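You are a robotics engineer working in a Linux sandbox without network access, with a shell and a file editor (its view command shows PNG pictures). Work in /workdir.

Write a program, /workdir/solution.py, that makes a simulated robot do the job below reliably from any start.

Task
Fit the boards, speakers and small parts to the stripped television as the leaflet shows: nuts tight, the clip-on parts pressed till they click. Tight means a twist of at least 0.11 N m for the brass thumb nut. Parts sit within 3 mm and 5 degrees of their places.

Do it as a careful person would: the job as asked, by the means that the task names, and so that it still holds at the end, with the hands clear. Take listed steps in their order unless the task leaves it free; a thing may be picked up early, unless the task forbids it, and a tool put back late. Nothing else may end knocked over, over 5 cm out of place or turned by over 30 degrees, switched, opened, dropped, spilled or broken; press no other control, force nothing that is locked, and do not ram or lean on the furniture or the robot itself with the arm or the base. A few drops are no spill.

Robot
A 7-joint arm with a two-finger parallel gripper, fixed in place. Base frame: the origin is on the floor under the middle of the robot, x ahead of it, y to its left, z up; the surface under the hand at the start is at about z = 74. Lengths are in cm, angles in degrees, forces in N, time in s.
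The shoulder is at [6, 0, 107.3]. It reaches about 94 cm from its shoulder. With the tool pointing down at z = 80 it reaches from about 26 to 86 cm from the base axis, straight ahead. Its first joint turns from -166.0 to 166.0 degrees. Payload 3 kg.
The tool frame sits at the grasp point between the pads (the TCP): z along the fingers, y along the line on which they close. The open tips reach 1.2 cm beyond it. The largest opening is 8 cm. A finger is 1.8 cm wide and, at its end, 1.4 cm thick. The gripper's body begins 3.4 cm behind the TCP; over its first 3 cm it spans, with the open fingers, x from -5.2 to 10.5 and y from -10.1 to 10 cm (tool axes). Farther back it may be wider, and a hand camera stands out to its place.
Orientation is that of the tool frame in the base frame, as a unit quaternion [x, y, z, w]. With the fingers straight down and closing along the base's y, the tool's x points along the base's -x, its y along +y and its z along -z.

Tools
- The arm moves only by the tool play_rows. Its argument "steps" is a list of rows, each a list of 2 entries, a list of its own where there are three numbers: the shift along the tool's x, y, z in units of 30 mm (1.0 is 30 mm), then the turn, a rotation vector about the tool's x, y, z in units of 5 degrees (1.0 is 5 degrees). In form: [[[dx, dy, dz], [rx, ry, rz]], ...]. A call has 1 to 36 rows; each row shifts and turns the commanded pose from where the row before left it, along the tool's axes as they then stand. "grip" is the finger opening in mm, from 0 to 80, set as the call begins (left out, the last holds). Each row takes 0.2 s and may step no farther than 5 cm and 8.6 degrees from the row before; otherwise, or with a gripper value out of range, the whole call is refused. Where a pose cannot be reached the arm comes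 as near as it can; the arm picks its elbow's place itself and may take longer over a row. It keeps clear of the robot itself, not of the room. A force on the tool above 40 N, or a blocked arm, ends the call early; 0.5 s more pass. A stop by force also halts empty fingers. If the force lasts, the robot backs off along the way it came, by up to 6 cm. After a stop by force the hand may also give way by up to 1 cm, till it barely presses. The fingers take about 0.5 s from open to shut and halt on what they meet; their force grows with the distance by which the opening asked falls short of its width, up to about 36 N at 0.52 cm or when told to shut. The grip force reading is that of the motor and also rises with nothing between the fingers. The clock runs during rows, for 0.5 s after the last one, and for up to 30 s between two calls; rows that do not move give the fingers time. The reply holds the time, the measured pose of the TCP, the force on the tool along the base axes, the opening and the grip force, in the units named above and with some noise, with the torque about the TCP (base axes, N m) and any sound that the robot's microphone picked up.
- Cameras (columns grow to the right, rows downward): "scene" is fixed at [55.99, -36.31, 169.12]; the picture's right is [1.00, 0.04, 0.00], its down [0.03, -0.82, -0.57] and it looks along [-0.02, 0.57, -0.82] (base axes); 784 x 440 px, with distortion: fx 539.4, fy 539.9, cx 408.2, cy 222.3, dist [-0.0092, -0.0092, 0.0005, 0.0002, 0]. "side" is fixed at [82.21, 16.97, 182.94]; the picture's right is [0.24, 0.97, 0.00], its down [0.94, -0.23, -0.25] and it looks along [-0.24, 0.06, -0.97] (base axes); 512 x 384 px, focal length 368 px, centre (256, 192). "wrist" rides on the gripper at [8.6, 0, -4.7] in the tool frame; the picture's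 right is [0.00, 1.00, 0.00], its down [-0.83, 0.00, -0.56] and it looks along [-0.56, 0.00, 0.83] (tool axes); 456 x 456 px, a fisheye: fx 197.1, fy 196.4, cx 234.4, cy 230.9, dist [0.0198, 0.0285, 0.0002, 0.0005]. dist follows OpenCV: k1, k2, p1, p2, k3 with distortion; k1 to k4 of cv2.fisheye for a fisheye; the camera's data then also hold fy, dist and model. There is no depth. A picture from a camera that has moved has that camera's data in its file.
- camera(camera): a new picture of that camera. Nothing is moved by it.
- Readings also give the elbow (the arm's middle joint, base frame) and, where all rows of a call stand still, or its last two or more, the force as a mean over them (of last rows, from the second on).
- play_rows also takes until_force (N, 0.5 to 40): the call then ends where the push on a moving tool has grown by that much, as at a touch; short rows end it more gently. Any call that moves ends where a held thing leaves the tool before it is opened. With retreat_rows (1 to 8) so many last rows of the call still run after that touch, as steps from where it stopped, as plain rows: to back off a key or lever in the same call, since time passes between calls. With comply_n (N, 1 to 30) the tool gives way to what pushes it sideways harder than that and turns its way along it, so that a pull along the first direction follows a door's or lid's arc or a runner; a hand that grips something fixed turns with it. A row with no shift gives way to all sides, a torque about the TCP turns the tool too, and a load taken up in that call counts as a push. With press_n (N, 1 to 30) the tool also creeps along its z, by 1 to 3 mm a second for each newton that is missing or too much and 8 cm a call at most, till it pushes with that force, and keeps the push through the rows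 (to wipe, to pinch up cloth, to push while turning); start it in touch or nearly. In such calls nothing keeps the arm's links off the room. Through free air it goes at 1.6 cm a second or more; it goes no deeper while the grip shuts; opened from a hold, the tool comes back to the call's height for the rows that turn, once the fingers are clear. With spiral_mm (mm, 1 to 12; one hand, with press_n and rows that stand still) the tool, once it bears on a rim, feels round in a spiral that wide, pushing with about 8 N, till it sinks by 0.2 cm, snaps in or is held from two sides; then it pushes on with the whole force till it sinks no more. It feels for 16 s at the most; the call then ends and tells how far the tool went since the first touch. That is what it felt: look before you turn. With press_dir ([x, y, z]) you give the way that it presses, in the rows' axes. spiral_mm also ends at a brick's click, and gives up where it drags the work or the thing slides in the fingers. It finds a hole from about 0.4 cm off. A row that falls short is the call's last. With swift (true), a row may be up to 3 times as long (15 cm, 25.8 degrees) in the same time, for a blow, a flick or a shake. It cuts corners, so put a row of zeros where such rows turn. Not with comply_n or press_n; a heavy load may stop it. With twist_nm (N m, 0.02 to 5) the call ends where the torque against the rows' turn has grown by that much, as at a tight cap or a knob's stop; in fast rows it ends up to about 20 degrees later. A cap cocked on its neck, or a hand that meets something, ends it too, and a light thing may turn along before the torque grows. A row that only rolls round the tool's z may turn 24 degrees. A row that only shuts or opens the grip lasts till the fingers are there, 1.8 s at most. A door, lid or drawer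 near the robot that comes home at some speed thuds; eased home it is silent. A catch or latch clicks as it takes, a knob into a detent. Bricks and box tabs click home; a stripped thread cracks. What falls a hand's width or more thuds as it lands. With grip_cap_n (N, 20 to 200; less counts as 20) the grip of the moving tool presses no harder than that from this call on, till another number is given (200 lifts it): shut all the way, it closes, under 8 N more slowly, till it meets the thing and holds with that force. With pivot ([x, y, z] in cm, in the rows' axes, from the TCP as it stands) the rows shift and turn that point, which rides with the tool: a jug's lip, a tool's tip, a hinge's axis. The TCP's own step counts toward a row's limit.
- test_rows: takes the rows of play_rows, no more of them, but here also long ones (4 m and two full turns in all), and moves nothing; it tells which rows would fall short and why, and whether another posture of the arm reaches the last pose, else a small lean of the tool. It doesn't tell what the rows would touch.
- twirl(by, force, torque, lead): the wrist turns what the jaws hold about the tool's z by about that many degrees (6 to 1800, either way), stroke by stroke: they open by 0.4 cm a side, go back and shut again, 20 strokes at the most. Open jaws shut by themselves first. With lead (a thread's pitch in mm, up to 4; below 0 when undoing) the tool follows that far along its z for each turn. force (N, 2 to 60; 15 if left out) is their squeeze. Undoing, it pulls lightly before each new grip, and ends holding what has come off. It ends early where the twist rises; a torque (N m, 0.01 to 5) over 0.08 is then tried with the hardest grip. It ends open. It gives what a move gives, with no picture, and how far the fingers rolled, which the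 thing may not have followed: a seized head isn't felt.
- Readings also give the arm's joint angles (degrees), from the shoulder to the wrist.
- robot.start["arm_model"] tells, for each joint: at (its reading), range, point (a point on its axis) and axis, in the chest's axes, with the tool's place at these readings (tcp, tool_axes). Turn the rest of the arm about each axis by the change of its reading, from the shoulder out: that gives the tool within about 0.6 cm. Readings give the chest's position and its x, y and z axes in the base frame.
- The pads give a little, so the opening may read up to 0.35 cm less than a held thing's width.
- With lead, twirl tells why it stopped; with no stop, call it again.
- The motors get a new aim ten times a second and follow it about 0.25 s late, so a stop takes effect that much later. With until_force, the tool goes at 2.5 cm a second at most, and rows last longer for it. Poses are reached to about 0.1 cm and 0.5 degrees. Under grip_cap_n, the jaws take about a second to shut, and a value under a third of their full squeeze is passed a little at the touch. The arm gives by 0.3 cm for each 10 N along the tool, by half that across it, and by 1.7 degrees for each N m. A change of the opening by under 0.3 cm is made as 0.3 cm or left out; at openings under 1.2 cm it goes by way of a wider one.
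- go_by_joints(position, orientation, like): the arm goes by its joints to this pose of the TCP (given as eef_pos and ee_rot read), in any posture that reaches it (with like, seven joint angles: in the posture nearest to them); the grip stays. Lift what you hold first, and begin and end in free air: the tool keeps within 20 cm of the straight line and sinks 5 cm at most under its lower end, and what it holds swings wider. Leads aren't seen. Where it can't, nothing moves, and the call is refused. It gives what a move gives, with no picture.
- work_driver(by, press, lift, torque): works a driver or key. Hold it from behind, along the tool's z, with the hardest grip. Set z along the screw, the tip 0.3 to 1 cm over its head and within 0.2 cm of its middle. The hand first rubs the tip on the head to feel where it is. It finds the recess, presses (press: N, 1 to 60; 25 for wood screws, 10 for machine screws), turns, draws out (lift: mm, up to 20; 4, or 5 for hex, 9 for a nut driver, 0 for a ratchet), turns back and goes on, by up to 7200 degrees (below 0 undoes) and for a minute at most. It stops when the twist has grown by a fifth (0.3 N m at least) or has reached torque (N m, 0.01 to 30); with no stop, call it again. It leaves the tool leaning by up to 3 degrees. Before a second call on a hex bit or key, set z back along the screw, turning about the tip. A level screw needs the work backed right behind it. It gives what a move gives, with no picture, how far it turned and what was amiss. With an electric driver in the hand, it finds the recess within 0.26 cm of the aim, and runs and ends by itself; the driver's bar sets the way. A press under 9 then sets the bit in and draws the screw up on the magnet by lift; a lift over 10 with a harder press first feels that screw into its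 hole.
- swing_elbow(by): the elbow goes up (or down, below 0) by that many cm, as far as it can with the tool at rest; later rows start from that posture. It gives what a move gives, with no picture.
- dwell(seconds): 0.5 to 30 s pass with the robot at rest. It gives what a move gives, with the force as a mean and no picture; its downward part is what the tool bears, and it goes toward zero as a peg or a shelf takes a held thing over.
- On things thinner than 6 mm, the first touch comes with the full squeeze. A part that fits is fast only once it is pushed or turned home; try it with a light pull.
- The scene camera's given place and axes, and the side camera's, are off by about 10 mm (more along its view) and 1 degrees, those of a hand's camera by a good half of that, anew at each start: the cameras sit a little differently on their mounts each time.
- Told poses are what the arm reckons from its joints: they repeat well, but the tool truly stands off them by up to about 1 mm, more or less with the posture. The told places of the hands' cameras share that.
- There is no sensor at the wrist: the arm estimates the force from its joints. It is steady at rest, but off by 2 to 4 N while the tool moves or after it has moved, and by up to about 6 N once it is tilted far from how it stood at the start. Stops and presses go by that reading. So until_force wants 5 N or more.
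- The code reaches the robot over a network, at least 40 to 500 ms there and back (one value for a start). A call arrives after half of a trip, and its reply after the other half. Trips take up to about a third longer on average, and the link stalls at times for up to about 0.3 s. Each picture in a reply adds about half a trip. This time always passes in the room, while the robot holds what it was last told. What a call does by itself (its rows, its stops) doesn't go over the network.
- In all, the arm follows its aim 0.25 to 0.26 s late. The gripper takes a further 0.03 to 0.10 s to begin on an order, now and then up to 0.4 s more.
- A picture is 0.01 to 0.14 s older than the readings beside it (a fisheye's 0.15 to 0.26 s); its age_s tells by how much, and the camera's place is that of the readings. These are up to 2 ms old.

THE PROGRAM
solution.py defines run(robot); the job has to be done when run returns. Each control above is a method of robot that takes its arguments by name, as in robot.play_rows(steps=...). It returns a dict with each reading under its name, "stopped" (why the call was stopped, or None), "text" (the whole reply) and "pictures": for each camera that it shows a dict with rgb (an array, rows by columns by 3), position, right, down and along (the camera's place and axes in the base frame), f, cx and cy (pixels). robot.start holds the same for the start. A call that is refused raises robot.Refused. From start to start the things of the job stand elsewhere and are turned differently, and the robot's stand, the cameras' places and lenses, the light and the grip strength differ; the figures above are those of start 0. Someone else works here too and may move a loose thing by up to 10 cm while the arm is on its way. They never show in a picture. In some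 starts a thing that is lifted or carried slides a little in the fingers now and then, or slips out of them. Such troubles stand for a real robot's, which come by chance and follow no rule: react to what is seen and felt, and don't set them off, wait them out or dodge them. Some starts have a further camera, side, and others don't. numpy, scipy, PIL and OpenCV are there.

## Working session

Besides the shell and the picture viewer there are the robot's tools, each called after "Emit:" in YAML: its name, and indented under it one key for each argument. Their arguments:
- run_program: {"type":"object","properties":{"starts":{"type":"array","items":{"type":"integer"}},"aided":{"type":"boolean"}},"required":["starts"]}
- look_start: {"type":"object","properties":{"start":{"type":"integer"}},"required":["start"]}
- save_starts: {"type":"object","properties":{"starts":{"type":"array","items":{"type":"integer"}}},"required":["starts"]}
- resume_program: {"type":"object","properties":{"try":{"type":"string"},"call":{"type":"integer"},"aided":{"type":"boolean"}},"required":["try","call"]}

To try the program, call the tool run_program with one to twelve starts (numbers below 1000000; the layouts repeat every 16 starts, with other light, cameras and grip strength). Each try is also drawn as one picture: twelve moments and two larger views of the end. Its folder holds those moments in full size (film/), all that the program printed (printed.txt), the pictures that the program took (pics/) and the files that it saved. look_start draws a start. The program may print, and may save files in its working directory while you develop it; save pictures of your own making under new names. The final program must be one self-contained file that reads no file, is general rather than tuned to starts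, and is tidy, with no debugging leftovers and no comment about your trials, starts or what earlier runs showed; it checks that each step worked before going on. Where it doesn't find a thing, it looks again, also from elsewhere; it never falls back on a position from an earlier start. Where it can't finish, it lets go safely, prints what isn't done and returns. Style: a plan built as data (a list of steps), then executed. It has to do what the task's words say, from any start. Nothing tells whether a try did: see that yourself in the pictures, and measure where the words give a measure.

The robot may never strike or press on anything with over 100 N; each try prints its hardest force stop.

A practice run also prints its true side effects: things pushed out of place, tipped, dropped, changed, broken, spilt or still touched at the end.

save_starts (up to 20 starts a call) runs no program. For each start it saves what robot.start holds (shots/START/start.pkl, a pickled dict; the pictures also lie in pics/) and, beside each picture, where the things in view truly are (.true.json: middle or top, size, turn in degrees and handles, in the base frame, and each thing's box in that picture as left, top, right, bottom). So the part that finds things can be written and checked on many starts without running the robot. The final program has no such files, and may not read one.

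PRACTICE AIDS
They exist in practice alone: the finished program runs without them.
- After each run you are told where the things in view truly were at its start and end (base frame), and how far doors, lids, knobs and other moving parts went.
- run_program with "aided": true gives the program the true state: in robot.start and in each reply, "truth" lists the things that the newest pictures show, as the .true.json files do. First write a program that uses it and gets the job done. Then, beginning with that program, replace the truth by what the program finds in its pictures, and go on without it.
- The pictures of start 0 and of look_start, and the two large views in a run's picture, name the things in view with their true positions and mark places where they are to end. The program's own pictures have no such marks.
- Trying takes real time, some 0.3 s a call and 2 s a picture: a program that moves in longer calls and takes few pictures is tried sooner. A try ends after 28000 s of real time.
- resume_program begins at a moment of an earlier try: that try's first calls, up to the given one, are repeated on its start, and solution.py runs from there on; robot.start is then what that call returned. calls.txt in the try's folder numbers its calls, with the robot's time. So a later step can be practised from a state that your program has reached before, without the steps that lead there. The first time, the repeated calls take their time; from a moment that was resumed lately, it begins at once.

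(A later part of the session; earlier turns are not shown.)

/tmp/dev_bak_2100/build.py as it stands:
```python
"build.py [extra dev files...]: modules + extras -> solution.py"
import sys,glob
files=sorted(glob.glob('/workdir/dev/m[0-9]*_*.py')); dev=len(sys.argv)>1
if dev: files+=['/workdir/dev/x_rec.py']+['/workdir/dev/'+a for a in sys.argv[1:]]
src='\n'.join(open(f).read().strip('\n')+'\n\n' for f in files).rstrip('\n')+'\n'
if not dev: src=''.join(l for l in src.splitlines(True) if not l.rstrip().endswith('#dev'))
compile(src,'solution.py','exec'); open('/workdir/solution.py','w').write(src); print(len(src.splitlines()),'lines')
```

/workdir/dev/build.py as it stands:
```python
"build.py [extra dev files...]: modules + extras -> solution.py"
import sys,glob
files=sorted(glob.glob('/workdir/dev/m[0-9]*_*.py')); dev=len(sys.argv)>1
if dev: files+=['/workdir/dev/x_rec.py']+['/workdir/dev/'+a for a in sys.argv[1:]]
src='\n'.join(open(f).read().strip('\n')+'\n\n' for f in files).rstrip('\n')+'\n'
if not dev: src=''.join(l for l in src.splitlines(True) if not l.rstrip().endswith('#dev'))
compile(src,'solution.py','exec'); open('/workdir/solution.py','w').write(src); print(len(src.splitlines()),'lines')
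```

```bash
cd /workdir; cat dev/m5_hand.py dev/m8_handle.py
```

```text
# ---------------------------------------------------------------- the hand's bulk

TIP, FINGER_WIDTH, PAD_WIDTH = 1.2, 1.8, 1.3
FINGER_STEPS = ((1.4, TIP), (1.75, 0.6), (2.2, -0.4), (2.7, -1.3))   # thickness, and how far ahead it reaches


def crust(xs, ys, zs, step=0.9):
    """Points over the faces of a box."""
    ticks = [np.linspace(a, b, math.ceil((b - a) / step) + 1) for a, b in (xs, ys, zs)]
    points = np.stack(np.meshgrid(*ticks), -1).reshape(-1, 3)
    return points[((points == points.min(0)) | (points == points.max(0))).any(1)]


BODY = np.vstack([crust((-2.2, 2.2), (-10.2, 10.2), (-4.5, -3.4)), crust((-5.2, 3.3), (-10.2, 10.2), (-10, -4.5), 1.2),
                  crust((3.3, 9.9), (-1.8, 1.8), (-9, -5.1)), crust((-6, 6), (-8, 8), (-28, -10), 3)])
SHUT = np.vstack([crust((-1, 1), (-thick, thick), (reach - 0.5, reach), 0.5) for thick, reach in FINGER_STEPS])


def finger_points(opening):
    return np.array([(x, side * (opening / 2 + y), z) for side in BOTH for x in (-0.9, 0, 0.9)
                     for y, z in ((0, TIP),) + FINGER_STEPS])


def bulk(opening):
    return np.vstack([BODY, finger_points(opening)])


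# ---------------------------------------------------------------- choosing a grip

# degrees about the closing line; above 0 the camera is up
LEANS = (0, 12, -12, 22, -22, -28, 33, -33, -38, 41, -43, 46, 50)
# the gap beside each pad, the clearance round the fingers, and the cost of so little room
ROOMS = ((0.6, 0.3, 0), (0.4, 0.2, 0.15), (0.25, 0.1, 0.5))
# the fingertips' way past the top edge of a part that they topple: ahead and up
TOPPLING = ((-0.6, -1.1), (0, -1.1), (1.2, -0.4), (3.2, -0.1))
# how far the tool leans to push a part along, and which way; and how far under the part's top its tips reach
PUSH_LEANS = [*itertools.product((0, 15, 28, 36, 43), [0]), *itertools.product((12, 24), (-90, -45, 45, 90))]
CATCH = 0.9
ALONG = np.linspace(0, 1, 25)[:, None, None]

Grip = collections.namedtuple("Grip", "pinch G opening cost")   # G: the tool's pose in the part's frame
Way = collections.namedtuple("Way", "start grip goal cost")     # the part's pose before and after


def settle_fingers(pinch, axes, scene):
    """The best grip with given axes of the tool that keeps the fingers off a scene, all in the part's frame."""
    T = pose(pinch.mid, axes)
    xs, ys = np.arange(-3, 3.01, 0.1), np.arange(0.06, 3.7, 0.1)
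    grid = np.stack(np.meshgrid(xs, np.concatenate([ys, -ys]), [0]), -1)[:, :, 0]
    grid[..., 1] += np.sign(grid[..., 1]) * pinch.width / 2
    eye = apply(T, -1e4 * Z)
    depth = cast_scene(scene, eye, unit(apply(T, grid) - eye).reshape(-1, 3))[0]
    depth = depth.reshape(2, len(ys), len(xs)).min(0) - 1e4
    across, _, ahead = (pinch.face @ axes).T
    best = None
    for spare, clear, price in ROOMS:
        spare = min(spare, (8 - pinch.width) / 2)
        fronts = np.max([np.where(ys < thick + spare + clear, reach, -9) for thick, reach in FINGER_STEPS], 0)
        free = np.minimum(depth - fronts[:, None], 9).min(0)
        half = round((FINGER_WIDTH / 2 + clear) / 0.1)
        deepest = np.lib.stride_tricks.sliding_window_view(free, 2 * half + 1).min(1) - clear / 2 - 0.07
        x = xs[half:-half, None] + np.zeros(8)
        z = np.minimum(deepest[:, None], ahead.min() + 0.9) - np.arange(8) * 0.15
        abreast = abs(across - x[..., None]) < PAD_WIDTH / 2
        on_pad = abreast & (abs(ahead - z[..., None] - 0.3) < 0.9)
        share = on_pad.mean(-1) * pinch.area / min(pinch.area, 1.2) * (abreast.mean(-1) * np.ptp(across) > 0.35)
        cost = 2 * (1 - np.minimum(share, 0.8)) ** 2 - 0.1 * share + 0.15 * abs(x) + 0.03 * z + price + pinch.cost
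        at = np.unravel_index(cost.argmin(), cost.shape)
        if share[at] > 0.2 and (best is None or cost[at] < best.cost):
            best = Grip(pinch, T @ pose((x[at], 0, z[at])), pinch.width + 2 * spare, cost[at])
    return best


def approaches(part):
    """Each way to come at a part from above: its pose, the pinch, the tool's axes in its frame, and the lean."""
    for T in part.kind.twins(part.T):
        for pinch, side in itertools.product(part.kind.pinches, BOTH):
            closing = side * pinch.axis
            if abs(T[2, :3] @ closing) < 0.6 and (side > 0 or part.kind.folds or abs(T[2, 2]) < 0.9):
                down = -T[2, :3] * (pinch.axis == 0)
                down = np.sign(down) * (abs(down) == abs(down).max())
                for lean in LEANS:
                    yield T, pinch, np.array([np.cross(closing, down), closing, down]).T @ turn(Y, lean), lean


FLOOR = Solid([block("mat", 0, 0, 40, 40, (-1, 0))])


def turns_left(axes):
    """About how many quarter turns it takes to stand a part with these axes upright."""
    up = axes[2]
    return 2.5 * max(-up[2], 0) + 1.3 * abs(up[0]) + abs(up[1])


def on_floor(kind, axes):
    return pose(-Z * (kind.skin @ axes[2]).min(), axes)


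def tippings(part):
    """Each way to take a part and put it on a floor, with or without a quarter turn made by leaning the hand."""
    kind, options = part.kind, []
    for (T, pinch, axes, lean), quarter in itertools.product(approaches(part), (0, 90, -90)):
        rest = downward(0) @ turn(Y, lean + quarter) @ axes.T
        if any(np.allclose(abs(rest[2]), abs(r[2]), atol=0.1) for r in kind.rests):
            for reached in LEANS if quarter or lean < -35 else [lean]:
                short = abs(lean + quarter - reached)
                goal = on_floor(kind, downward(0) @ turn(Y, reached) @ axes.T)
                cost = 3 * turns_left(rest) + short / 25 + (abs(lean) + abs(reached)) / 200
                drops = () if short > 25 else (0, 0.5) if quarter else (0,)
                options += [(cost + drop, T, pinch, axes, raised(goal, drop)) for drop in drops]
    return options


def next_picks(part):
    """Rough poses of the tool for tipping a part further once it is let go; none if it will stand upright."""
    up = part.T[:3, abs(part.T[2, :3]).argmax()]
    rest = on_floor(part.kind, Rotation.from_rotvec(swing(up * np.sign(up[2]), Z)).as_matrix() @ part.T[:3, :3])
    rest = shifted(rest, -apply(rest, part.kind.solid.centre) * (1, 1, 0))
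    options = tippings(Part(part.kind, rest)) if rest[2, 2] < 0.9 else []
    lowest = min((cost + pinch.cost for cost, _, pinch, _, _ in options), default=0)
    tools = [T @ pose(pinch.mid, axes) for cost, T, pinch, axes, _ in options if cost + pinch.cost < lowest + 0.05]
    return [raised(T, max(1.5 - T[2, 3], 0)) for T in tools[::len(tools) // 6 + 1]]


class Planner:
    """Chooses how to take a part and where it goes, within the arm's reach and clear of everything."""

    def __init__(self, world, linkage, part):
        self.world, self.linkage, self.part = world, linkage, part
        self.scene, self.relief = world.scene(part), world.relief(part)
        self.known = {}

    def strain(self, T):
        """The cost of bringing the tool to a pose along its z, and of lifting it from there."""
        if self.relief.clearance(apply(T, BODY)) < 0.3:
            return math.inf
        failed = sum(distance < 2 and degrees < 20 for distance, degrees in (gap(T, P) for P in self.part.failures))
        return max(self.linkage.strain(P) for P in (T, T @ pose(-3 * Z), raised(T, 3))) + 3 * failed

    def rough_strain(self, T):
        key = T.round(2).tobytes()
            self.known[key] = self.linkage.strain(T @ pose(-1.6 * Z))

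    def best(self, options, round_goal, strain_at_goal):
        """The cheapest of some (cost, pose of the part, pinch, axes of the tool, goal) whose fingers have room."""
        found, lowest = None, math.inf
        bounds = [cost + pinch.cost + self.rough_strain(T @ pose(pinch.mid, axes))
                  + (self.rough_strain(goal @ pose(pinch.mid, axes)) if round_goal is self.scene else 0)
                  for cost, T, pinch, axes, goal in options]
        for tried, k in enumerate(np.argsort(bounds)):
            if bounds[k] + 0.15 >= lowest or (found and tried > 300):
                break
            cost, T, pinch, axes, goal = options[k]
            scene = [(solid, inverse(T) @ P) for solid, P in self.scene + [(self.part.kind.solid, T)]]
            grip = settle_fingers(pinch, axes, scene + [(solid, inverse(goal) @ P) for solid, P in round_goal])
            if grip and cost + grip.cost < lowest:
                cost += grip.cost + self.strain(T @ grip.G) + strain_at_goal(goal @ grip.G)
                if cost < lowest:
                    found, lowest = Way(T, grip, goal, cost), cost
        return found

    def to_seat(self, seat, steepest):
        """The way that takes the part to its seat in one go, with the tool no more aslant there than `steepest`."""
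        kind, options = self.part.kind, []
        goals = kind.twins(seat)[::1 if kind.folds else 3]
        for T, pinch, axes, _ in approaches(self.part):
            slant = angle(axes[:, 2], -Z)
            if slant <= steepest:
                options += [(slant / 12 + gap(T, goal)[1] / 600, T, pinch, axes, goal) for goal in goals]
        return self.best(options, self.scene, self.strain)

    def to_floor(self, options):
        return self.best(options, [(FLOOR, pose())], lambda T: 0 if apply(T, BODY)[:, 2].min() > 0.5 else math.inf)

    def to_bench(self, near):
        """The way that sets the part down on an open piece of the mat, as much more upright as one go can make it."""
        options = tippings(self.part)
        for _ in range(3):
            way = self.to_floor(options)
            if not way:
                break
            goal = self.free_place(way.goal, way.grip.G, near)
            if goal is not None:
                return way._replace(goal=goal)
            options = [option for option in options if not np.allclose(option[-1][2], way.goal[2], atol=0.01)]
        return None

    def to_topple(self):
        """The tool's poses for pushing a lying part over onto its foot with the fingers' sides, and their opening."""
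        part = self.part
        skin, way = apply(part.T, part.kind.skin), unit(-part.T[:3, 2] * (1, 1, 0))
        edge = part.centre * (1, 1, 0) + way * ((skin - part.centre) @ way).min() + Z * skin[:, 2].max()
        opening = max(np.ptp(skin @ np.cross(way, Z)) - 5, 0)
        deepest = 0.25 - np.ptp(skin[:, 2])
        arc = [edge + way * (ahead - FINGER_WIDTH / 2) + Z * (TIP + max(up, deepest)) for ahead, up in TOPPLING]
        swept = np.vstack([skin + way * ahead + 0.2 * Z for ahead in (0, 2, 4)])
        paths = [[pose(place, downward(heading(way) + yaw)) for place in arc] for yaw in (0, 180)]
        path = min(paths, key=lambda path: sum(map(self.strain, path)))
        fingers = np.vstack([apply(T, finger_points(opening)) for T in path])
        clear = self.relief.clearance(np.vstack([swept, fingers])) > 0
        if abs(part.T[2, 2]) < 0.2 and clear and max(map(self.strain, path)) < 1:
            return path, opening
        return None

    def behind(self, axes, shift, aside):
        """The cost and the pose of the shut fingers, with given axes, behind the part's top for a push by `shift`."""
        part, relief, ahead = self.part, self.relief, unit(shift)
        skin, fingers = apply(part.T, part.kind.skin), SHUT @ axes.T
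        level = skin[:, 2].max() - CATCH
        crown, tips = skin[skin[:, 2] > level], fingers[fingers[:, 2] < fingers[:, 2].min() + CATCH]
        crown = crown[np.linalg.norm(crown - min(crown, key=lambda p: math.dist(p[:2], part.centre[:2])), axis=1) < 2.8]
        place = (crown.mean(0) - tips.mean(0)) * (1, 1, 0) + (level - tips[:, 2].min()) * Z
        place += ahead * ((crown @ ahead).min() - ((tips + place) @ ahead).max() - 0.4) + aside * np.cross(Z, ahead)
        swept = fingers + place + ALONG * shift
        rise = max((relief.heights[relief.cells(swept)] + 0.2 - swept[..., 2]).max(),
                   0.31 - relief.clearance(BODY @ axes.T + place + ALONG[::4] * shift).min(), 0)
        T = pose(place + rise * Z, axes)
        if rise > CATCH - 0.35 or part.kind.solid.distance(apply(inverse(part.T) @ T, SHUT)).min() < 0.15:
            return math.inf, T
        askew = abs(aside) + abs(ahead @ axes[:, 1]) + angle(axes[:, 2], -Z) / 40
        return rise + askew + max(self.strain(T), self.strain(shifted(T, shift))), T

    def to_push(self):
        """A pose of the shut fingers behind the part, and the shift that brings it to where it can be taken."""
        part, relief, shoulder = self.part, self.relief, self.linkage.shoulder
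        skin, outward = apply(part.T, part.kind.skin), heading(part.centre - shoulder)
        foot = skin[:, 2].min()
        lowest = min(foot, self.world.frame[2, 3] + MAT_TOP)
        room = distance_transform_edt((relief.heights > lowest - 0.3) & (relief.heights < foot + 0.3)) * relief.STEP
        tools = [turn(turn(Z, outward + toward) @ Y, -lean) @ downward(outward + roll)
                 for lean, toward in PUSH_LEANS for roll in range(90, 361, 15)]

        def drawback(shift):
            end = part.centre + shift
            return max(np.linalg.norm((end - shoulder)[:2]) - 62, 0) / 3 - min(room[relief.cells(end)], 8)

        fallback = None
        for shift in sorted((turn(Z, yaw) @ X * far for yaw in range(0, 360, 15) for far in (4, 7, 10)), key=drawback):
            swept = skin + 0.8 * unit(shift) + ALONG * shift
            clear = (relief.heights[relief.cells(swept)] < swept[..., 2] + 0.3).all()
            if clear and room[relief.cells(part.centre + shift)] > 1:
                choices = (self.behind(axes, shift, aside) for axes in tools for aside in (0, -0.8, 0.8))
                cost, T = min(choices, key=lambda pair: pair[0])
                if cost < math.inf:
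                    if self.to_floor(tippings(Part(part.kind, shifted(part.T, shift)))):
                        return T, shift
                    if not fallback and drawback(shift) < drawback(0 * shift):
                        fallback = T, shift
        return fallback

    def free_place(self, lying, G, near):
        """A pose like `lying` on the open mat or on rails, where the tool can leave the part and take it again."""
        relief, kind, mat = self.relief, self.part.kind, self.world.frame[2, 3] + MAT_TOP
        lying = shifted(lying, -apply(lying, kind.solid.centre) * (1, 1, 0))
        room = distance_transform_edt(abs(relief.heights - mat) < 0.1)[::6, ::6] * relief.STEP
        spots = relief.grid[::6, ::6] * (1, 1, 0) + mat * Z
        open_enough = room > min(kind.solid.radius + 1, 6)
        spots, room = spots[open_enough], room[open_enough]
        if kind.solid.radius > 6:
            spots, room = np.vstack([spots, apply(self.world.frame, ON_RAILS)]), np.append(room, [9] * len(ON_RAILS))
        out = np.linalg.norm((spots - self.linkage.shoulder)[:, :2], axis=-1)
        costs = (np.linalg.norm(spots - near, axis=-1) / 25 + abs(out - 52) / 12
                 + np.maximum(kind.solid.radius + 3 - room, 0))
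        next_tools = next_picks(Part(kind, lying))
        found, lowest = None, math.inf
        for cost, spot in sorted(zip(costs, spots), key=lambda pair: pair[0]):
            for yaw in range(0, 360, 20) if cost + 0.1 < lowest else ():
                there = pose(spot, turn(Z, yaw))
                T = there @ lying
                if relief.clearance(np.vstack([apply(T @ G, finger_points(4)), apply(T, kind.skin) + 0.2 * Z])) > 0.05:
                    total = cost + self.strain(T @ G)
                    if total < lowest:
                        total += min((self.strain(there @ tool) for tool in next_tools), default=0)
                    if total < lowest:
                        found, lowest = T, total
        return found
# ---------------------------------------------------------------- taking parts up and putting them down

STANDOFF = 3   # from here the hand comes at a part along its fingers
TOUCH = 6      # the least force that tells of a touch
LIGHT = 4      # the force with which to feel round without tipping a long, thin part
SEEN = 0.2     # the share of its edges that a part shows at the least where it is


class Handler(Finder):
    """Takes parts, puts them down and turns them upright."""

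    def __init__(self, robot):
        super().__init__(robot)
        self.way = self.width = None   # by which the held part was taken, and the opening then

    def check_hold(self):
        """The pads sink in more when a part slides toward their tips; out of a deep grip that is too far to go on."""
        self.feel()
        pinch = self.way.grip.pinch
        depth = TIP - apply(self.in_hand, pinch.mid + pinch.face)[:, 2].min()
        log("hold", round(depth, 2), round(self.width - self.arm.opening, 2))  #dev
        if self.arm.opening < self.width - 0.025 and depth > 1.1:
            self.in_hand = raised(self.in_hand, depth - 0.6)
            raise Trouble(f"the {self.held.kind.name} has slid down between the fingers")

    def move(self, goal, **options):
        """A short straight move; whether it got there."""
        arrived = self.arm.go(goal, **options)
        self.feel()
        return arrived

    def creep(self, goal):
        """Come down to a pose in short moves, each of which steers out what the joints' friction has left."""
        for left in (0.6, 0.3, 0):
            self.move(raised(goal, left))

    def pick(self, part, way):
        """Take a part with the grip of a way and lift it; False, with the hand drawn back, if it is fast."""
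        arm, kind, grip = self.arm, part.kind, way.grip
        self.travel(way.start @ grip.G @ pose(-STANDOFF * Z), grip=round(10 * grip.opening, 1))
        spread = np.array([0.05, 0.05, 0.03, 0.3, 0.3, 1])
        seen = fit([arm.look()], kind.solid, way.start, self.world.scene(part), spread, about=pose(part.centre))
        log("pick", desc(way), f"share {seen.share:.2f} moved", (apply(seen.T, kind.solid.centre) - part.centre).round(2))  #dev
        if seen.share < 0.12:
            raise Trouble(f"the {kind.name} is no longer where it was")
        goal, back = seen.T @ grip.G, arm.tool
        for left in (1.8, 0.7, 0):
            if not arm.go(goal @ pose(-left * Z), step=0.3, until_force=TOUCH + 2) and gap(arm.tool, goal)[0] > 0.25:
                log("blocked", left, six(inverse(goal) @ arm.tool), said(arm), arm.reply["joint angles"])  #dev
                arm.go(back)
                part.failures.append(goal)
                raise Trouble(f"the fingers met something on their way to the {kind.name}")
        arm.grip(0)
        log("shut", arm.opening, "for", round(grip.pinch.width, 2), six(inverse(goal) @ arm.tool), arm.reply["finger_force"])  #dev
        if not max(grip.pinch.width - 0.3, EMPTY) < arm.opening < grip.pinch.width + 0.15:
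            arm.grip(grip.opening)
            arm.go(back)
            part.failures.append(goal)
            raise Trouble(f"the fingers did not shut on the {kind.name} as meant")
        off = inverse(arm.tool) @ goal
        self.in_hand = pose(off[:3, 3] * (1, 0, 1)) @ inverse(grip.G)
        self.held, self.width, taken = part, arm.opening, arm.tool
        self.way = way._replace(start=taken @ self.in_hand)
        if not self.move(raised(taken, 2.5), step=0.5, until_force=2 * TOUCH) and gap(arm.tool, taken)[0] < 1.5:
            log("stuck", gap(arm.tool, taken)[0], said(arm))  #dev
            self.move(taken)
            self.let_go()
            return False
        self.check_hold()
        return True

    def see_held(self, view):
        """Correct the held part's pose in the hand: it may have slid along the fingers or swung between them."""
        self.feel()
        part, scene = self.held, self.world.scene(self.held)
        spread, fits = np.array([0.03, 0.04, 0.06, 0.4, 1.2, 0.4]), []
        for slide, swung in itertools.product((0, 0.2, -0.2, 0.45, -0.45), (0, 5, -5, 11, -11)):
            T = view.tool @ pose(slide * Z, turn(Y, swung)) @ self.in_hand
            seen = fit([view], part.kind.solid, T, scene, spread, (3, 2), about=view.tool)
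            fits.append((seen.share * (1 - 0.25 * abs(slide)) / (1.5 if swung else 1), seen))
        best = max(fits, key=lambda pair: pair[0])[1]
        log("held", f"{fits[0][1].share:.2f}>{best.share:.2f}", six(inverse(view.tool) @ best.T @ inverse(self.in_hand)), err(part.kind, best.T))  #dev
        if best.share > SEEN:
            self.in_hand = inverse(view.tool) @ best.T
        part.T = view.tool @ self.in_hand

    def let_go(self):
        """Open the fingers and draw them back."""
        arm, part = self.arm, self.held
        part.T, self.held = arm.tool @ self.in_hand, None
        arm.grip(self.way.grip.opening)
        log("open", arm.force, arm.sounds)  #dev
        arm.go(arm.tool @ pose(-STANDOFF * Z), step=0.8)

    def set_down(self, T):
        """Put the held part down in a pose on the bench."""
        goal = T @ inverse(self.in_hand)
        self.travel(raised(goal, 1.9), rest=2)
        self.creep(raised(goal, 1.2))
        self.move(raised(goal, -1.5), step=0.15, until_force=TOUCH)
        log("set down", round(self.arm.tool[2, 3] - goal[2, 3], 2), self.arm.force)  #dev
        if self.arm.tool[2, 3] > goal[2, 3] + 0.7:
            self.arm.press(LIGHT, spiral_mm=3)
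            log("felt down", (self.arm.tool - goal)[:3, 3].round(2), said(self.arm))  #dev
        self.let_go()

    def topple(self, part, path, opening):
        """Push a lying part over onto its foot."""
        self.travel(raised(path[0], STANDOFF), rest=2, grip=round(10 * opening, 1))
        if self.move(path[0], step=0.3, until_force=TOUCH + 2):
            self.arm.play([row for A, B in zip(path, path[1:]) for row in self.arm.rows([B], 0.5, 8, start=A)])
            part.T = shifted(part.T, (path[-1] - path[1])[:3, 3] * (1, 1, 0))
        log("toppled", said(self.arm))  #dev
        self.move(raised(self.arm.tool, STANDOFF))

    def push(self, part):
        """Push a part that cannot be taken to where it can; whether there was a way to."""
        arm, plan = self.arm, Planner(self.world, self.arm.linkage, part).to_push()
        if plan:
            start, shift = plan
            self.travel(raised(start, 2), rest=2, grip=0)
            if self.move(start, step=0.2, until_force=TOUCH + 2):
                self.move(shifted(start, shift), step=0.4, until_force=2 * TOUCH)
                part.T = shifted(part.T, (arm.tool - start)[:3, 3] * (1, 1, 0))
            else:
                part.failures.append(start)
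            log("pushed", (self.world.frame[:3, :3].T @ shift).round(1), round(angle(start[:3, 2], -Z)), (arm.tool[:3, 3] - start[:3, 3] - shift).round(1), said(arm))  #dev
            self.move(raised(arm.tool, STANDOFF))
        return bool(plan)

    def regain(self):
        """After a mishap: lift the hand, and put back what it still holds or note where that fell."""
        arm, part = self.arm, self.held
        if part and arm.opening < EMPTY:
            part.T, self.held = arm.tool @ self.in_hand, None
            skin = apply(part.T, part.kind.skin)
            part.T = raised(part.T, (self.world.floor(skin) - skin[:, 2]).max())
        arm.go(raised(arm.tool, 2))
        if self.held:
            try:
                self.see_held(self.look_from(raised(self.way.start, 2.5) @ inverse(self.in_hand)))
                self.set_down(self.way.start)
            except Trouble:
                if arm.opening > EMPTY:
                    arm.go(raised(arm.tool, -12), step=0.4, until_force=TOUCH)
                self.let_go()

    def shift(self, part, way):
        if not self.pick(part, way):
            raise Trouble(f"the {part.kind.name} does not come up")
        try:
            self.set_down(way.goal)
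        except Trouble:
            part.failures.append(way.start @ way.grip.G)
            raise

    def bring_on(self, part, near):
        """Turn a part more upright or put it out in the open; whether there was a way to."""
        planner = Planner(self.world, self.arm.linkage, part)
        way, nudge = planner.to_bench(near), planner.to_topple()
        if nudge and not (way and turns_left(way.goal) < turns_left(way.start) - 0.3):
            self.topple(part, *nudge)
        elif way:
            self.shift(part, way)
        return bool(way or nudge)

    def make_room(self, part, room):
        """Take away the nearest loose part that lies within some room round a part; whether there was one."""
        for other in [other for other in self.neighbours(part, room) if other.kind is not SOCKET_PLATE]:
            self.locate(other)
            if other not in self.neighbours(part, room) or self.bring_on(other, self.world.frame[:3, 3]):
                part.failures.clear()
                return True
        return False
```

```bash
cd /workdir; cat dev/m9_fit.py dev/m7_find.py
```

```text
# ---------------------------------------------------------------- fitting parts

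PUSHES = (12, 18, 24, 30)   # the forces with which a clip is tried in turn
TIPPED = 2.6                # degrees from which a part has tipped on a rim
GIVE = 0.03                 # by which the arm yields for each newton
PITCH, THREAD = 0.07, 0.4   # of a nut's thread, and how far the nut goes down it
TWISTS = (0.18, 0.18, 0.18, 0.18, 0.16, 0.14)   # N m, asked for in turn; the last ones are for a weak grip
NUT_GRIP = 2.05             # the TCP's height over a nut's foot at which the fingers clear the board's parts


def is_down(kind, off):
    """Whether a part that stands off its seat by some pose is down and level, as far as pictures can tell."""
    return off[2, 3] < 0.17 and angle(off[:3, 2], Z) < (2 if kind.folds else 5)


class Fitter(Handler):
    """Fits parts to the chassis."""

    def seat_of(self, step):
        return self.world.chassis @ pose(step.place)

    def hover(self, step, axes):
        """Bring the held part over its seat, turned by `axes` on it, and look.

        Gives the tool's pose with the part seated, and the height over that at which the part would meet a rim.
        """
        for _ in range(2):
            goal = self.seat_of(step) @ pose(axes=axes)
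            rim = -min(self.world.relief(self.held).clearance(apply(goal, step.kind.skin)), 0)
            view = self.look_from(raised(goal, rim + 1.3) @ inverse(self.in_hand))
            self.check_hold()
            self.see_held(view)
            if self.keep_up([view]):
                return self.seat_of(step) @ pose(axes=axes) @ inverse(self.in_hand), rim
        raise Trouble(f"the chassis does not show past the {step.kind.name}")

    def lower(self, goal, rim, doubt, search):
        """Lower the held part and feel round while it stands higher than `doubt`.

        Gives its height over its seat, which is infinite if it has come down beside that.
        """
        arm = self.arm
        self.creep(raised(goal, rim + 0.3))
        log("over", (arm.tool[:3, 3] - goal[:3, 3]).round(2), round(rim, 2))  #dev
        self.move(raised(goal, -0.6), step=0.12, until_force=TOUCH)
        log("down", (arm.tool[:3, 3] - goal[:3, 3]).round(2), said(arm))  #dev
        before, height = math.inf, arm.tool[2, 3] - goal[2, 3]
        while doubt < height < before - 0.2 and not arm.clicked and gap(arm.tool, goal)[1] < TIPPED:
            arm.press(LIGHT if self.held.kind is SOCKET_PLATE and height > rim - 0.5 else 9, spiral_mm=search)
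            self.feel()
            log("spiral", (arm.tool[:3, 3] - goal[:3, 3]).round(2), said(arm))  #dev
            before, height = height, arm.tool[2, 3] - goal[2, 3]
        strayed = np.linalg.norm(((arm.tool - goal) @ self.in_hand)[:2, 3])
        return height if strayed < 0.55 else math.inf

    def dip(self):
        """The way toward which the held part has tipped on a rim, if it has: the opening lies that way."""
        self.see_held(self.arm.look())
        up = self.held.T[:3, 2]
        return unit(up * (1, 1, 0)) * (angle(up, Z) > TIPPED)

    def ease(self):
        """Take the push off the tool."""
        self.move(raised(self.arm.tool, GIVE * max(self.arm.force[2] - 3, 0)))

    def push_home(self, step):
        """Press ever harder till a clip clicks; a part without one is just pressed down."""
        arm = self.arm
        for force in PUSHES if step.hold == CLIP else PUSHES[:1]:
            if not arm.clicked:
                arm.press(force)
                log("press", force, arm.tool[:3, 3].round(2), said(arm))  #dev
        if step.hold == CLIP and not arm.clicked:
            arm.go(raised(arm.tool, -6 * GIVE), step=0.06, rest=3)
            log("press on", arm.tool[:3, 3].round(2), said(arm))  #dev
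        self.ease()

    def start_thread(self):
        """Turn a nut that sits on its stud by most of a turn; whether it then holds against a light pull."""
        arm = self.arm
        arm.roll(90, pace=12, press_n=TOUCH, pivot=self.in_hand[:3, 3].tolist())
        log("turned", arm.tool[:3, 3].round(2), said(arm))  #dev
        self.ease()
        turned = arm.tool
        self.move(raised(turned, 0.9), step=0.1, until_force=TOUCH + 1)
        holds = arm.tool[2, 3] - turned[2, 3] < 0.65
        log("pulled", round(arm.tool[2, 3] - turned[2, 3], 2), said(arm))  #dev
        if holds:
            self.move(turned)
        return holds

    def seat(self, step, way):
        """Put the held part in its place, and press or screw it on; whether it clicked or came tight."""
        arm = self.arm
        axes = self.world.chassis[:3, :3].T @ way.goal[:3, :3]
        if step.hold == SCREW:
            axes = turn(Z, 335 - arm.split(way.goal @ way.grip.G)[6]) @ axes
        aside = np.zeros(3)
        for search, doubt in ((3, 0.23), (4, 0.1), (6, 0.1), (3, 0.1)):
            arm.sounds.clear()
            goal, rim = self.hover(step, axes)
            goal = shifted(goal, aside)
            if step.hold == SCREW:
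                if self.lower(goal, rim, doubt + 0.24, search) < THREAD + 0.3 and self.start_thread():
                    self.let_go()
                    return self.tighten(step, THREAD - 0.05)
            elif self.lower(goal, rim, doubt, search) < max(0.33, rim / 3) or arm.clicked:
                self.push_home(step)
                self.let_go()
                return arm.clicked
            aside += 0.15 * self.dip()
            self.move(raised(arm.tool, rim + 1.3 + goal[2, 3] - arm.tool[2, 3]), step=0.4)
        raise Trouble(f"the {step.kind.name} does not go into its place")

    def thumb(self, step, part):
        """Press a part that sits in its place home with the shut fingers."""
        arm, solid = self.arm, part.kind.solid
        top = apply(part.T, Z * solid.top(np.zeros(3))) + TIP * Z
        goals = [pose(top, downward(heading(part.T[:3, 0]) + yaw)) for yaw in (0, 90, 180, 270)]
        goal = min(goals, key=arm.linkage.strain)
        self.travel(raised(goal, 1.5), rest=2, grip=0)
        self.creep(raised(goal, 0.4))
        self.move(raised(goal, -1), step=0.12, until_force=TOUCH)
        self.push_home(step)
        self.move(raised(arm.tool, STANDOFF), step=0.8)

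    def tighten(self, step, height):
        """Twirl a nut that stands at some height on its stud till it is tight, then try it with the hardest grip.

        Gives whether the twist rose to that of a tight nut.
        """
        arm, tight = self.arm, False
        for twist_asked in TWISTS:
            place = self.seat_of(step)[:3, 3] + (height + NUT_GRIP) * Z
            goal = pose(place, downward(heading(place - arm.shoulder) + 280))
            self.travel(raised(goal, 1.5), rest=2, grip=26)
            self.creep(goal)
            stroke = dict(by=180, force=60) if tight else dict(by=1080, force=15 if height else 60)
            reply = arm.read(arm.robot.twirl(lead=10 * PITCH, torque=twist_asked, **stroke))
            log("twirl", (arm.tool[:3, 3] - goal[:3, 3]).round(2), round(height, 2), reply["joint angles"][6], said(arm))  #dev
            height = max(height - PITCH * abs(reply.get("fingers rolled", 0)) / 360, 0)
            self.world.follow_chassis([arm.look()])
            self.move(raised(arm.tool, STANDOFF), step=0.8)
            arm.roll(-100, pace=20)
            rose = "torque" in (reply["stopped"] or "")
            if reply["stopped"] and (tight or not rose):
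                break
            tight = tight or rose
        return tight

    def measure(self, step, part):
        """Look at a seat from two sides, and from two more unless the part is plainly down in it.

        Gives how the part stands off its seat, or None if it is not in there.
        """
        kind, left = part.kind, inverse(self.seat_of(step)) @ part.T
        twin = min(kind.twins(np.eye(4)), key=lambda T: gap(T, left)[1])
        part.T, part.fitted = self.seat_of(step) @ twin, True
        guesses = [twin, raised(twin, 0.35), left] + [pose(axes=turn(Z, 180))] * (kind.folds == 1)
        views, spread = [], np.array([0.15] * 3 + [3] * 3)
        for count in (2, 4):
            views = self.look_at(part, count, views)
            self.keep_up(views)
            seat, scene = self.seat_of(step), self.world.scene(part)
            fits = [fit(views, kind.solid, seat @ T, scene, spread, (5, 3, 2)) for T in guesses]
            seen = max(fits, key=lambda f: f.share)
            off = inverse(seat) @ seen.T @ inverse(twin)
            log("check", count, f"{seen.share:.2f}/{seen.trace:.2f}", six(off), err(part.kind, seen.T), self.arm.sounds)  #dev
            near = np.linalg.norm(off[:2, 3]) < 0.25 and off[2, 3] < THREAD + 0.1 and kind.apart(seen.T, seat)[1] < 8
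            there = near and max(seen.share, 0.65 * seen.trace) > SEEN
            if there and is_down(kind, off):
                break
        if there:
            return off
        part.T = seen.T if seen.share > SEEN else seat @ left
        return None

    def secure(self, step, part, fast):
        """See that a part that was left in its place is there and fast, and finish it if it is not fast yet."""
        for tries_left in (2, 1, 0):
            off = self.measure(step, part)
            if off is None:
                break
            down = is_down(part.kind, off)
            if {CLIP: fast, SCREW: fast and down, REST_ON: down}[step.hold]:
                return
            if tries_left and step.hold == SCREW:
                fast = self.tighten(step, max(off[2, 3], 0))
            elif tries_left:
                self.thumb(step, part)
                fast = self.arm.clicked
        part.fitted = False
        raise Trouble(f"the {part.kind.name} does not sit fast in its place")

    def advance(self, step, doubt):
        """Do the next thing that a step needs: fit a part, or get one ready for that. Whether the step is done."""
        seat = self.seat_of(step)

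        def effort(part):
            return math.inf if part.T is None else 3 * turns_left(part.T) + math.dist(part.centre, seat[:3, 3]) / 50

        for part in sorted((p for p in self.world.parts if p.kind is step.kind and not p.fitted), key=effort):
            self.locate(part, doubt)
            self.trace_neighbours(part)
            if part.failures and self.make_room(part, 3):
                return False
            way = Planner(self.world, self.arm.linkage, part).to_seat(seat, 5 if step.hold == SCREW else 25)
            if way:
                fast = self.seat(step, way) if self.pick(part, way) else step.hold == CLIP
                self.secure(step, part, fast)
                return True
            if self.bring_on(part, seat[:3, 3]) or self.make_room(part, 6) or self.push(part):
                return False
        raise Trouble(f"there is no way to take the {step.kind.name}")

    def carry_out(self, step):
        """Work at a step till it is done, beginning afresh after a mishap."""
        troubles = []
        for _ in range(16):
            try:
                if self.advance(step, 0.15 * max(len(troubles) - 1, 0)):
                    return
            except Exception as trouble:
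                log("trouble", trouble if isinstance(trouble, Trouble) else traceback.format_exc(), self.arm.opening)  #dev
                print(f"Mishap: {trouble}.")
                troubles.append(str(trouble))
                self.regain()
                if len(troubles) == 8:
                    break
        raise Trouble(troubles[-1] if troubles else f"the {step.kind.name} could not be turned upright")

    def prepare(self, kinds):
        """Learn where the chassis and the parts are, looking a second time if the first does not tell."""
        arm = self.arm
        try:
            views = self.get_bearings()
        except Trouble:
            arm.mount = np.zeros(9)
            arm.go(raised(arm.tool, max(self.home[2, 3] - arm.tool[2, 3], 0)), self.home, rest=REST, grip=80)
            views = self.get_bearings()
        self.take_stock(kinds, views + self.survey())

    def withdraw(self):
        """Put down what the hand holds, and take the hand up and away from the work."""
        if self.held:
            self.regain()
        if self.world:
            self.look_over(self.world.frame, 0, -14, 26)


# ---------------------------------------------------------------- the plan

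REST_ON, CLIP, SCREW = "rests", "clicks", "is screwed tight"
Step = collections.namedtuple("Step", "kind place hold")   # the place is in the chassis's frame
PLAN = [
    *(Step(SPACER, (x, y, 0), REST_ON) for x, y in STUDS),
    Step(MAIN_BOARD, (10, 1.4, 1.2), REST_ON),
    *(Step(NUT, (x, y, 1.36), SCREW) for x, y in STUDS),
    Step(SOCKET_PLATE, (18.6, 1.4, 0), CLIP),
    Step(HEAT_SINK, (9.2, 2.2, 1.47), CLIP),
    Step(INLET, (-17, -5.5, 0), CLIP),
    Step(SUPPLY_BOARD, (-12.8, 2.2, 0.92), CLIP),
    Step(TIMING_BOARD, (-2, 5.2, 0.4), REST_ON),
    Step(SHIELD, (-2, 5.2, 0), CLIP),
    Step(SPEAKER, (-12, -10.4, 0), CLIP),
    Step(SPEAKER, (12, -10.4, 0), CLIP),
    Step(SADDLE, (-7, -5.8, 0), CLIP),
    Step(SADDLE, (-0.5, -4, 0), CLIP),
    Step(KEY_BLOCK, (0, -10.6, 0), CLIP),
]


def run(robot):
    robot = Recorder(robot)  #dev
    fitter, left = Fitter(robot), list(PLAN)
    robot.S = fitter  #dev
    try:
        fitter.prepare([step.kind for step in PLAN])
        while left:
            robot.tag = len(PLAN) - len(left); robot.save(); log("==", robot.tag, left[0].kind.name, round(time.time() - robot.t0))  #dev
            fitter.carry_out(left[0])
            left.pop(0)
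        print("All parts are fitted.")
    except Exception as trouble:
        log("FAIL", trouble if isinstance(trouble, Trouble) else traceback.format_exc())  #dev
        print(f"Stopped: {trouble}. Not fitted: {', '.join(step.kind.name for step in left)}.")
    try:
        fitter.withdraw()
    except Exception as trouble:
        print(f"The hand could not be taken clear: {trouble}.")
    robot.save()  #dev
# ---------------------------------------------------------------- keeping track of the parts

LIKELY = 0.45   # the score of a part's pose that will do if no better turns up


class Finder(Scout):
    """Knows where the loose parts lie, and looks for them again when they are not there."""

    def __init__(self, robot):
        super().__init__(robot)
        self.views = []   # the latest close views

    def enter(self, kinds, views):
        """Enter a part for each of a list of kinds, the bulkiest first, where the views suggest that it lies."""
        world = self.world
        for kind in sorted(dict.fromkeys(kinds), key=lambda kind: -kind.solid.bulk):
            count = kinds.count(kind)
            seen = [s.T for s in world.search(kind, views, count + 6) if self.within_reach(s.centre)]
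            world.parts += [Part(kind, T) for T in (seen + [None] * count)[:count]]

    def take_stock(self, kinds, views):
        """Find out where the parts lie. The larger ones could be in the hand's way, so each gets a close look."""
        self.enter([kind for kind in kinds if kind.solid.bulk > 8], views)
        for again, part in itertools.product((False, True), self.world.parts):
            if part.T is None or not again:
                with contextlib.suppress(Trouble):
                    self.locate(part)
        self.enter([kind for kind in kinds if kind.solid.bulk <= 8], views)

    def within_reach(self, spot):
        return np.linalg.norm((spot - self.arm.shoulder)[:2]) < 95

    def look_at(self, part, count=3, views=()):
        return self.look_round(part.centre, 9.5 + 1.1 * part.kind.solid.radius, count, views)

    def inspect(self, part):
        """Look closely where a part is thought to be; gives the score of the pose found, 0 if there is none."""
        self.views = []
        for count in (3, 4, 5):
            self.views = self.look_at(part, count, self.views)
            best, score, margin = self.world.identify(part, self.views)
            log("identify", part.kind.name, f"{score:.2f}/{best.share:.2f}/{margin:.2f}", err(part.kind, best.T))  #dev
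            if score < 0.35 or best.share < 0.15:
                return 0
            part.T = best.T
            if not self.world.vacant(part.kind, part.centre):
                return score / 2
            if margin > 0.05 and score > LIKELY and best.share > 0.22:
                break
        return score * (best.share > 0.22)

    def leads(self, part):
        """Poses at which a part may be, from ever wider searches; those beside one that was tried come last."""
        world, kind = self.world, part.kind
        if part.T is not None:
            last = part.centre
            yield part.T
            wider = self.views + self.look_round(last, 22, 2, slants=(33, 15))
            yield from [s.T for s in world.search(kind, wider, 6, [part], last, 14) if s.share > 0.1][:2]
        views = self.survey(whole=True)
        found, tried = [s for s in world.search(kind, views, 10, [part]) if self.within_reach(s.centre)], []
        for _ in found[:4]:
            seen = max(found, key=lambda s: all(np.linalg.norm(s.centre - other.centre) > 8 for other in tried))
            found.remove(seen)
            tried.append(seen)
            yield seen.T

    def locate(self, part, doubt=0):
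        """Find a part and its exact pose; the more doubt there is, the better a pose must score to end the search."""
        highest, likeliest = LIKELY, None
        for T in self.leads(part):
            part.T = T
            score = self.inspect(part)
            if score > part.kind.sure + doubt:
                return self.refine_neighbours(part)
            if score > highest:
                highest, likeliest = score, part.T
        part.T = likeliest
        if likeliest is None:
            raise Trouble(f"the {part.kind.name} is nowhere to be found")

    def neighbours(self, part, room):
        """The loose parts within some room round a part, the nearest first."""
        def away(other):
            return other.kind.solid.distance(apply(inverse(other.T), [part.centre]))[0] - part.kind.solid.radius

        loose = [other for other in self.world.parts if other is not part and other.T is not None and not other.fitted]
        return sorted((other for other in loose if away(other) < room), key=away)

    def refine_neighbours(self, part):
        """Use the close views of a part for the poses of the loose parts round it."""
        for other in self.neighbours(part, 4.5):
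            best, score, _ = self.world.identify(other, self.views)
            if score > LIKELY and best.share > 0.15:
                other.T = best.T

    def trace_neighbours(self, part):
        """Look for the loose parts that the close views of a part miss in their places: they may lie beside it now."""
        for other in [other for other in self.neighbours(part, 15) if self.world.misses(other, self.views)]:
            log("missed", other.kind.name, other.centre.round(1))  #dev
            with contextlib.suppress(Trouble):
                self.locate(other)
```

```bash
cd /workdir; python dev/build.py; grep -n "#dev\|log(\|Recorder\|traceback\|import" solution.py | head -30; awk 'length>120' solution.py | wc -l; diff dev/final_v1.py solution.py; python -m pyflakes solution.py 2>&1 | head; cp solution.py dev/final_v2.py
```

```text
2209 lines
7:import collections
8:import contextlib
9:import functools
10:import itertools
11:import math
12:import re
14:import cv2
15:import numpy as np
16:from scipy.ndimage import distance_transform_edt
17:from scipy.spatial.transform import Rotation
367:    return np.log(np.asarray(rgb, np.float32) + 10)
382:    return np.maximum(-misfit / 2 - np.log(spread * tint * along), 0)
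579:        expected = np.log(COLOURS[after] / COLOURS[before])
698:        r, g, b = np.moveaxis(np.log(sample(view.rgb, pixels) + 6.0), -1, 0)
0
1175a1176,1181
>     def misses(self, part, views):
>         """Whether some views plainly show that a part is not where it is thought to be."""
>         evidence = [Evidence(view, self.scene(part), part.kind) for view in views]
>         explained, covered = np.sum([e.weigh(part.T[None, :3, :3], part.centre[None], 600) for e in evidence], 0)[:, 0]
>         return covered > 500 and explained < -0.2 * covered
> 
1480c1486,1487
< REST = 6   # still rows after which the arm is steady enough for a picture
---
> REST = 6       # still rows after which the arm is steady enough for a picture
> EMPTY = 0.15   # an opening under this holds nothing
1495a1503,1506
>     def feel(self):
>         if self.held and self.arm.opening < EMPTY:
>             raise Trouble(f"the {self.held.kind.name} slipped out of the fingers")
> 
1539a1551
>             self.feel()
1734a1747,1754
>     def neighbours(self, part, room):
>         """The loose parts within some room round a part, the nearest first."""
>         def away(other):
>             return other.kind.solid.distance(apply(inverse(other.T), [part.centre]))[0] - part.kind.solid.radius
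> 
>         loose = [other for other in self.world.parts if other is not part and other.T is not None and not other.fitted]
>         return sorted((other for other in loose if away(other) < room), key=away)
> 
1737,1742c1757,1766
<         for other in self.world.parts:
<             if other is not part and other.T is not None and not other.fitted:
<                 if other.kind.solid.distance(apply(inverse(other.T), [part.centre]))[0] < part.kind.solid.radius + 4.5:
<                     best, score, _ = self.world.identify(other, self.views)
<                     if score > LIKELY and best.share > 0.15:
<                         other.T = best.T
---
>         for other in self.neighbours(part, 4.5):
>             best, score, _ = self.world.identify(other, self.views)
>             if score > LIKELY and best.share > 0.15:
>                 other.T = best.T
> 
>     def trace_neighbours(self, part):
>         """Look for the loose parts that the close views of a part miss in their places: they may lie beside it now."""
>         for other in [other for other in self.neighbours(part, 15) if self.world.misses(other, self.views)]:
>             with contextlib.suppress(Trouble):
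>                 self.locate(other)
1750d1773
< EMPTY = 0.15   # an opening under this holds nothing
1761,1764d1783
<     def feel(self):
<         if self.held and self.arm.opening < EMPTY:
<             raise Trouble(f"the {self.held.kind.name} slipped out of the fingers")
< 
1907,1911c1926
<         def away(other):
<             return other.kind.solid.distance(apply(inverse(other.T), [part.centre]))[0] - part.kind.solid.radius
< 
<         others = [p for p in self.world.parts if p is not part and p.T is not None and not p.fitted and away(p) < room]
<         for other in sorted((p for p in others if p.kind is not SOCKET_PLATE), key=away):
---
>         for other in [other for other in self.neighbours(part, room) if other.kind is not SOCKET_PLATE]:
1913c1928
<             if away(other) > room or self.bring_on(other, self.world.frame[:3, 3]):
---
>             if other not in self.neighbours(part, room) or self.bring_on(other, self.world.frame[:3, 3]):
2112a2128
>             self.trace_neighbours(part)
python3.13: No module named pyflakes
```

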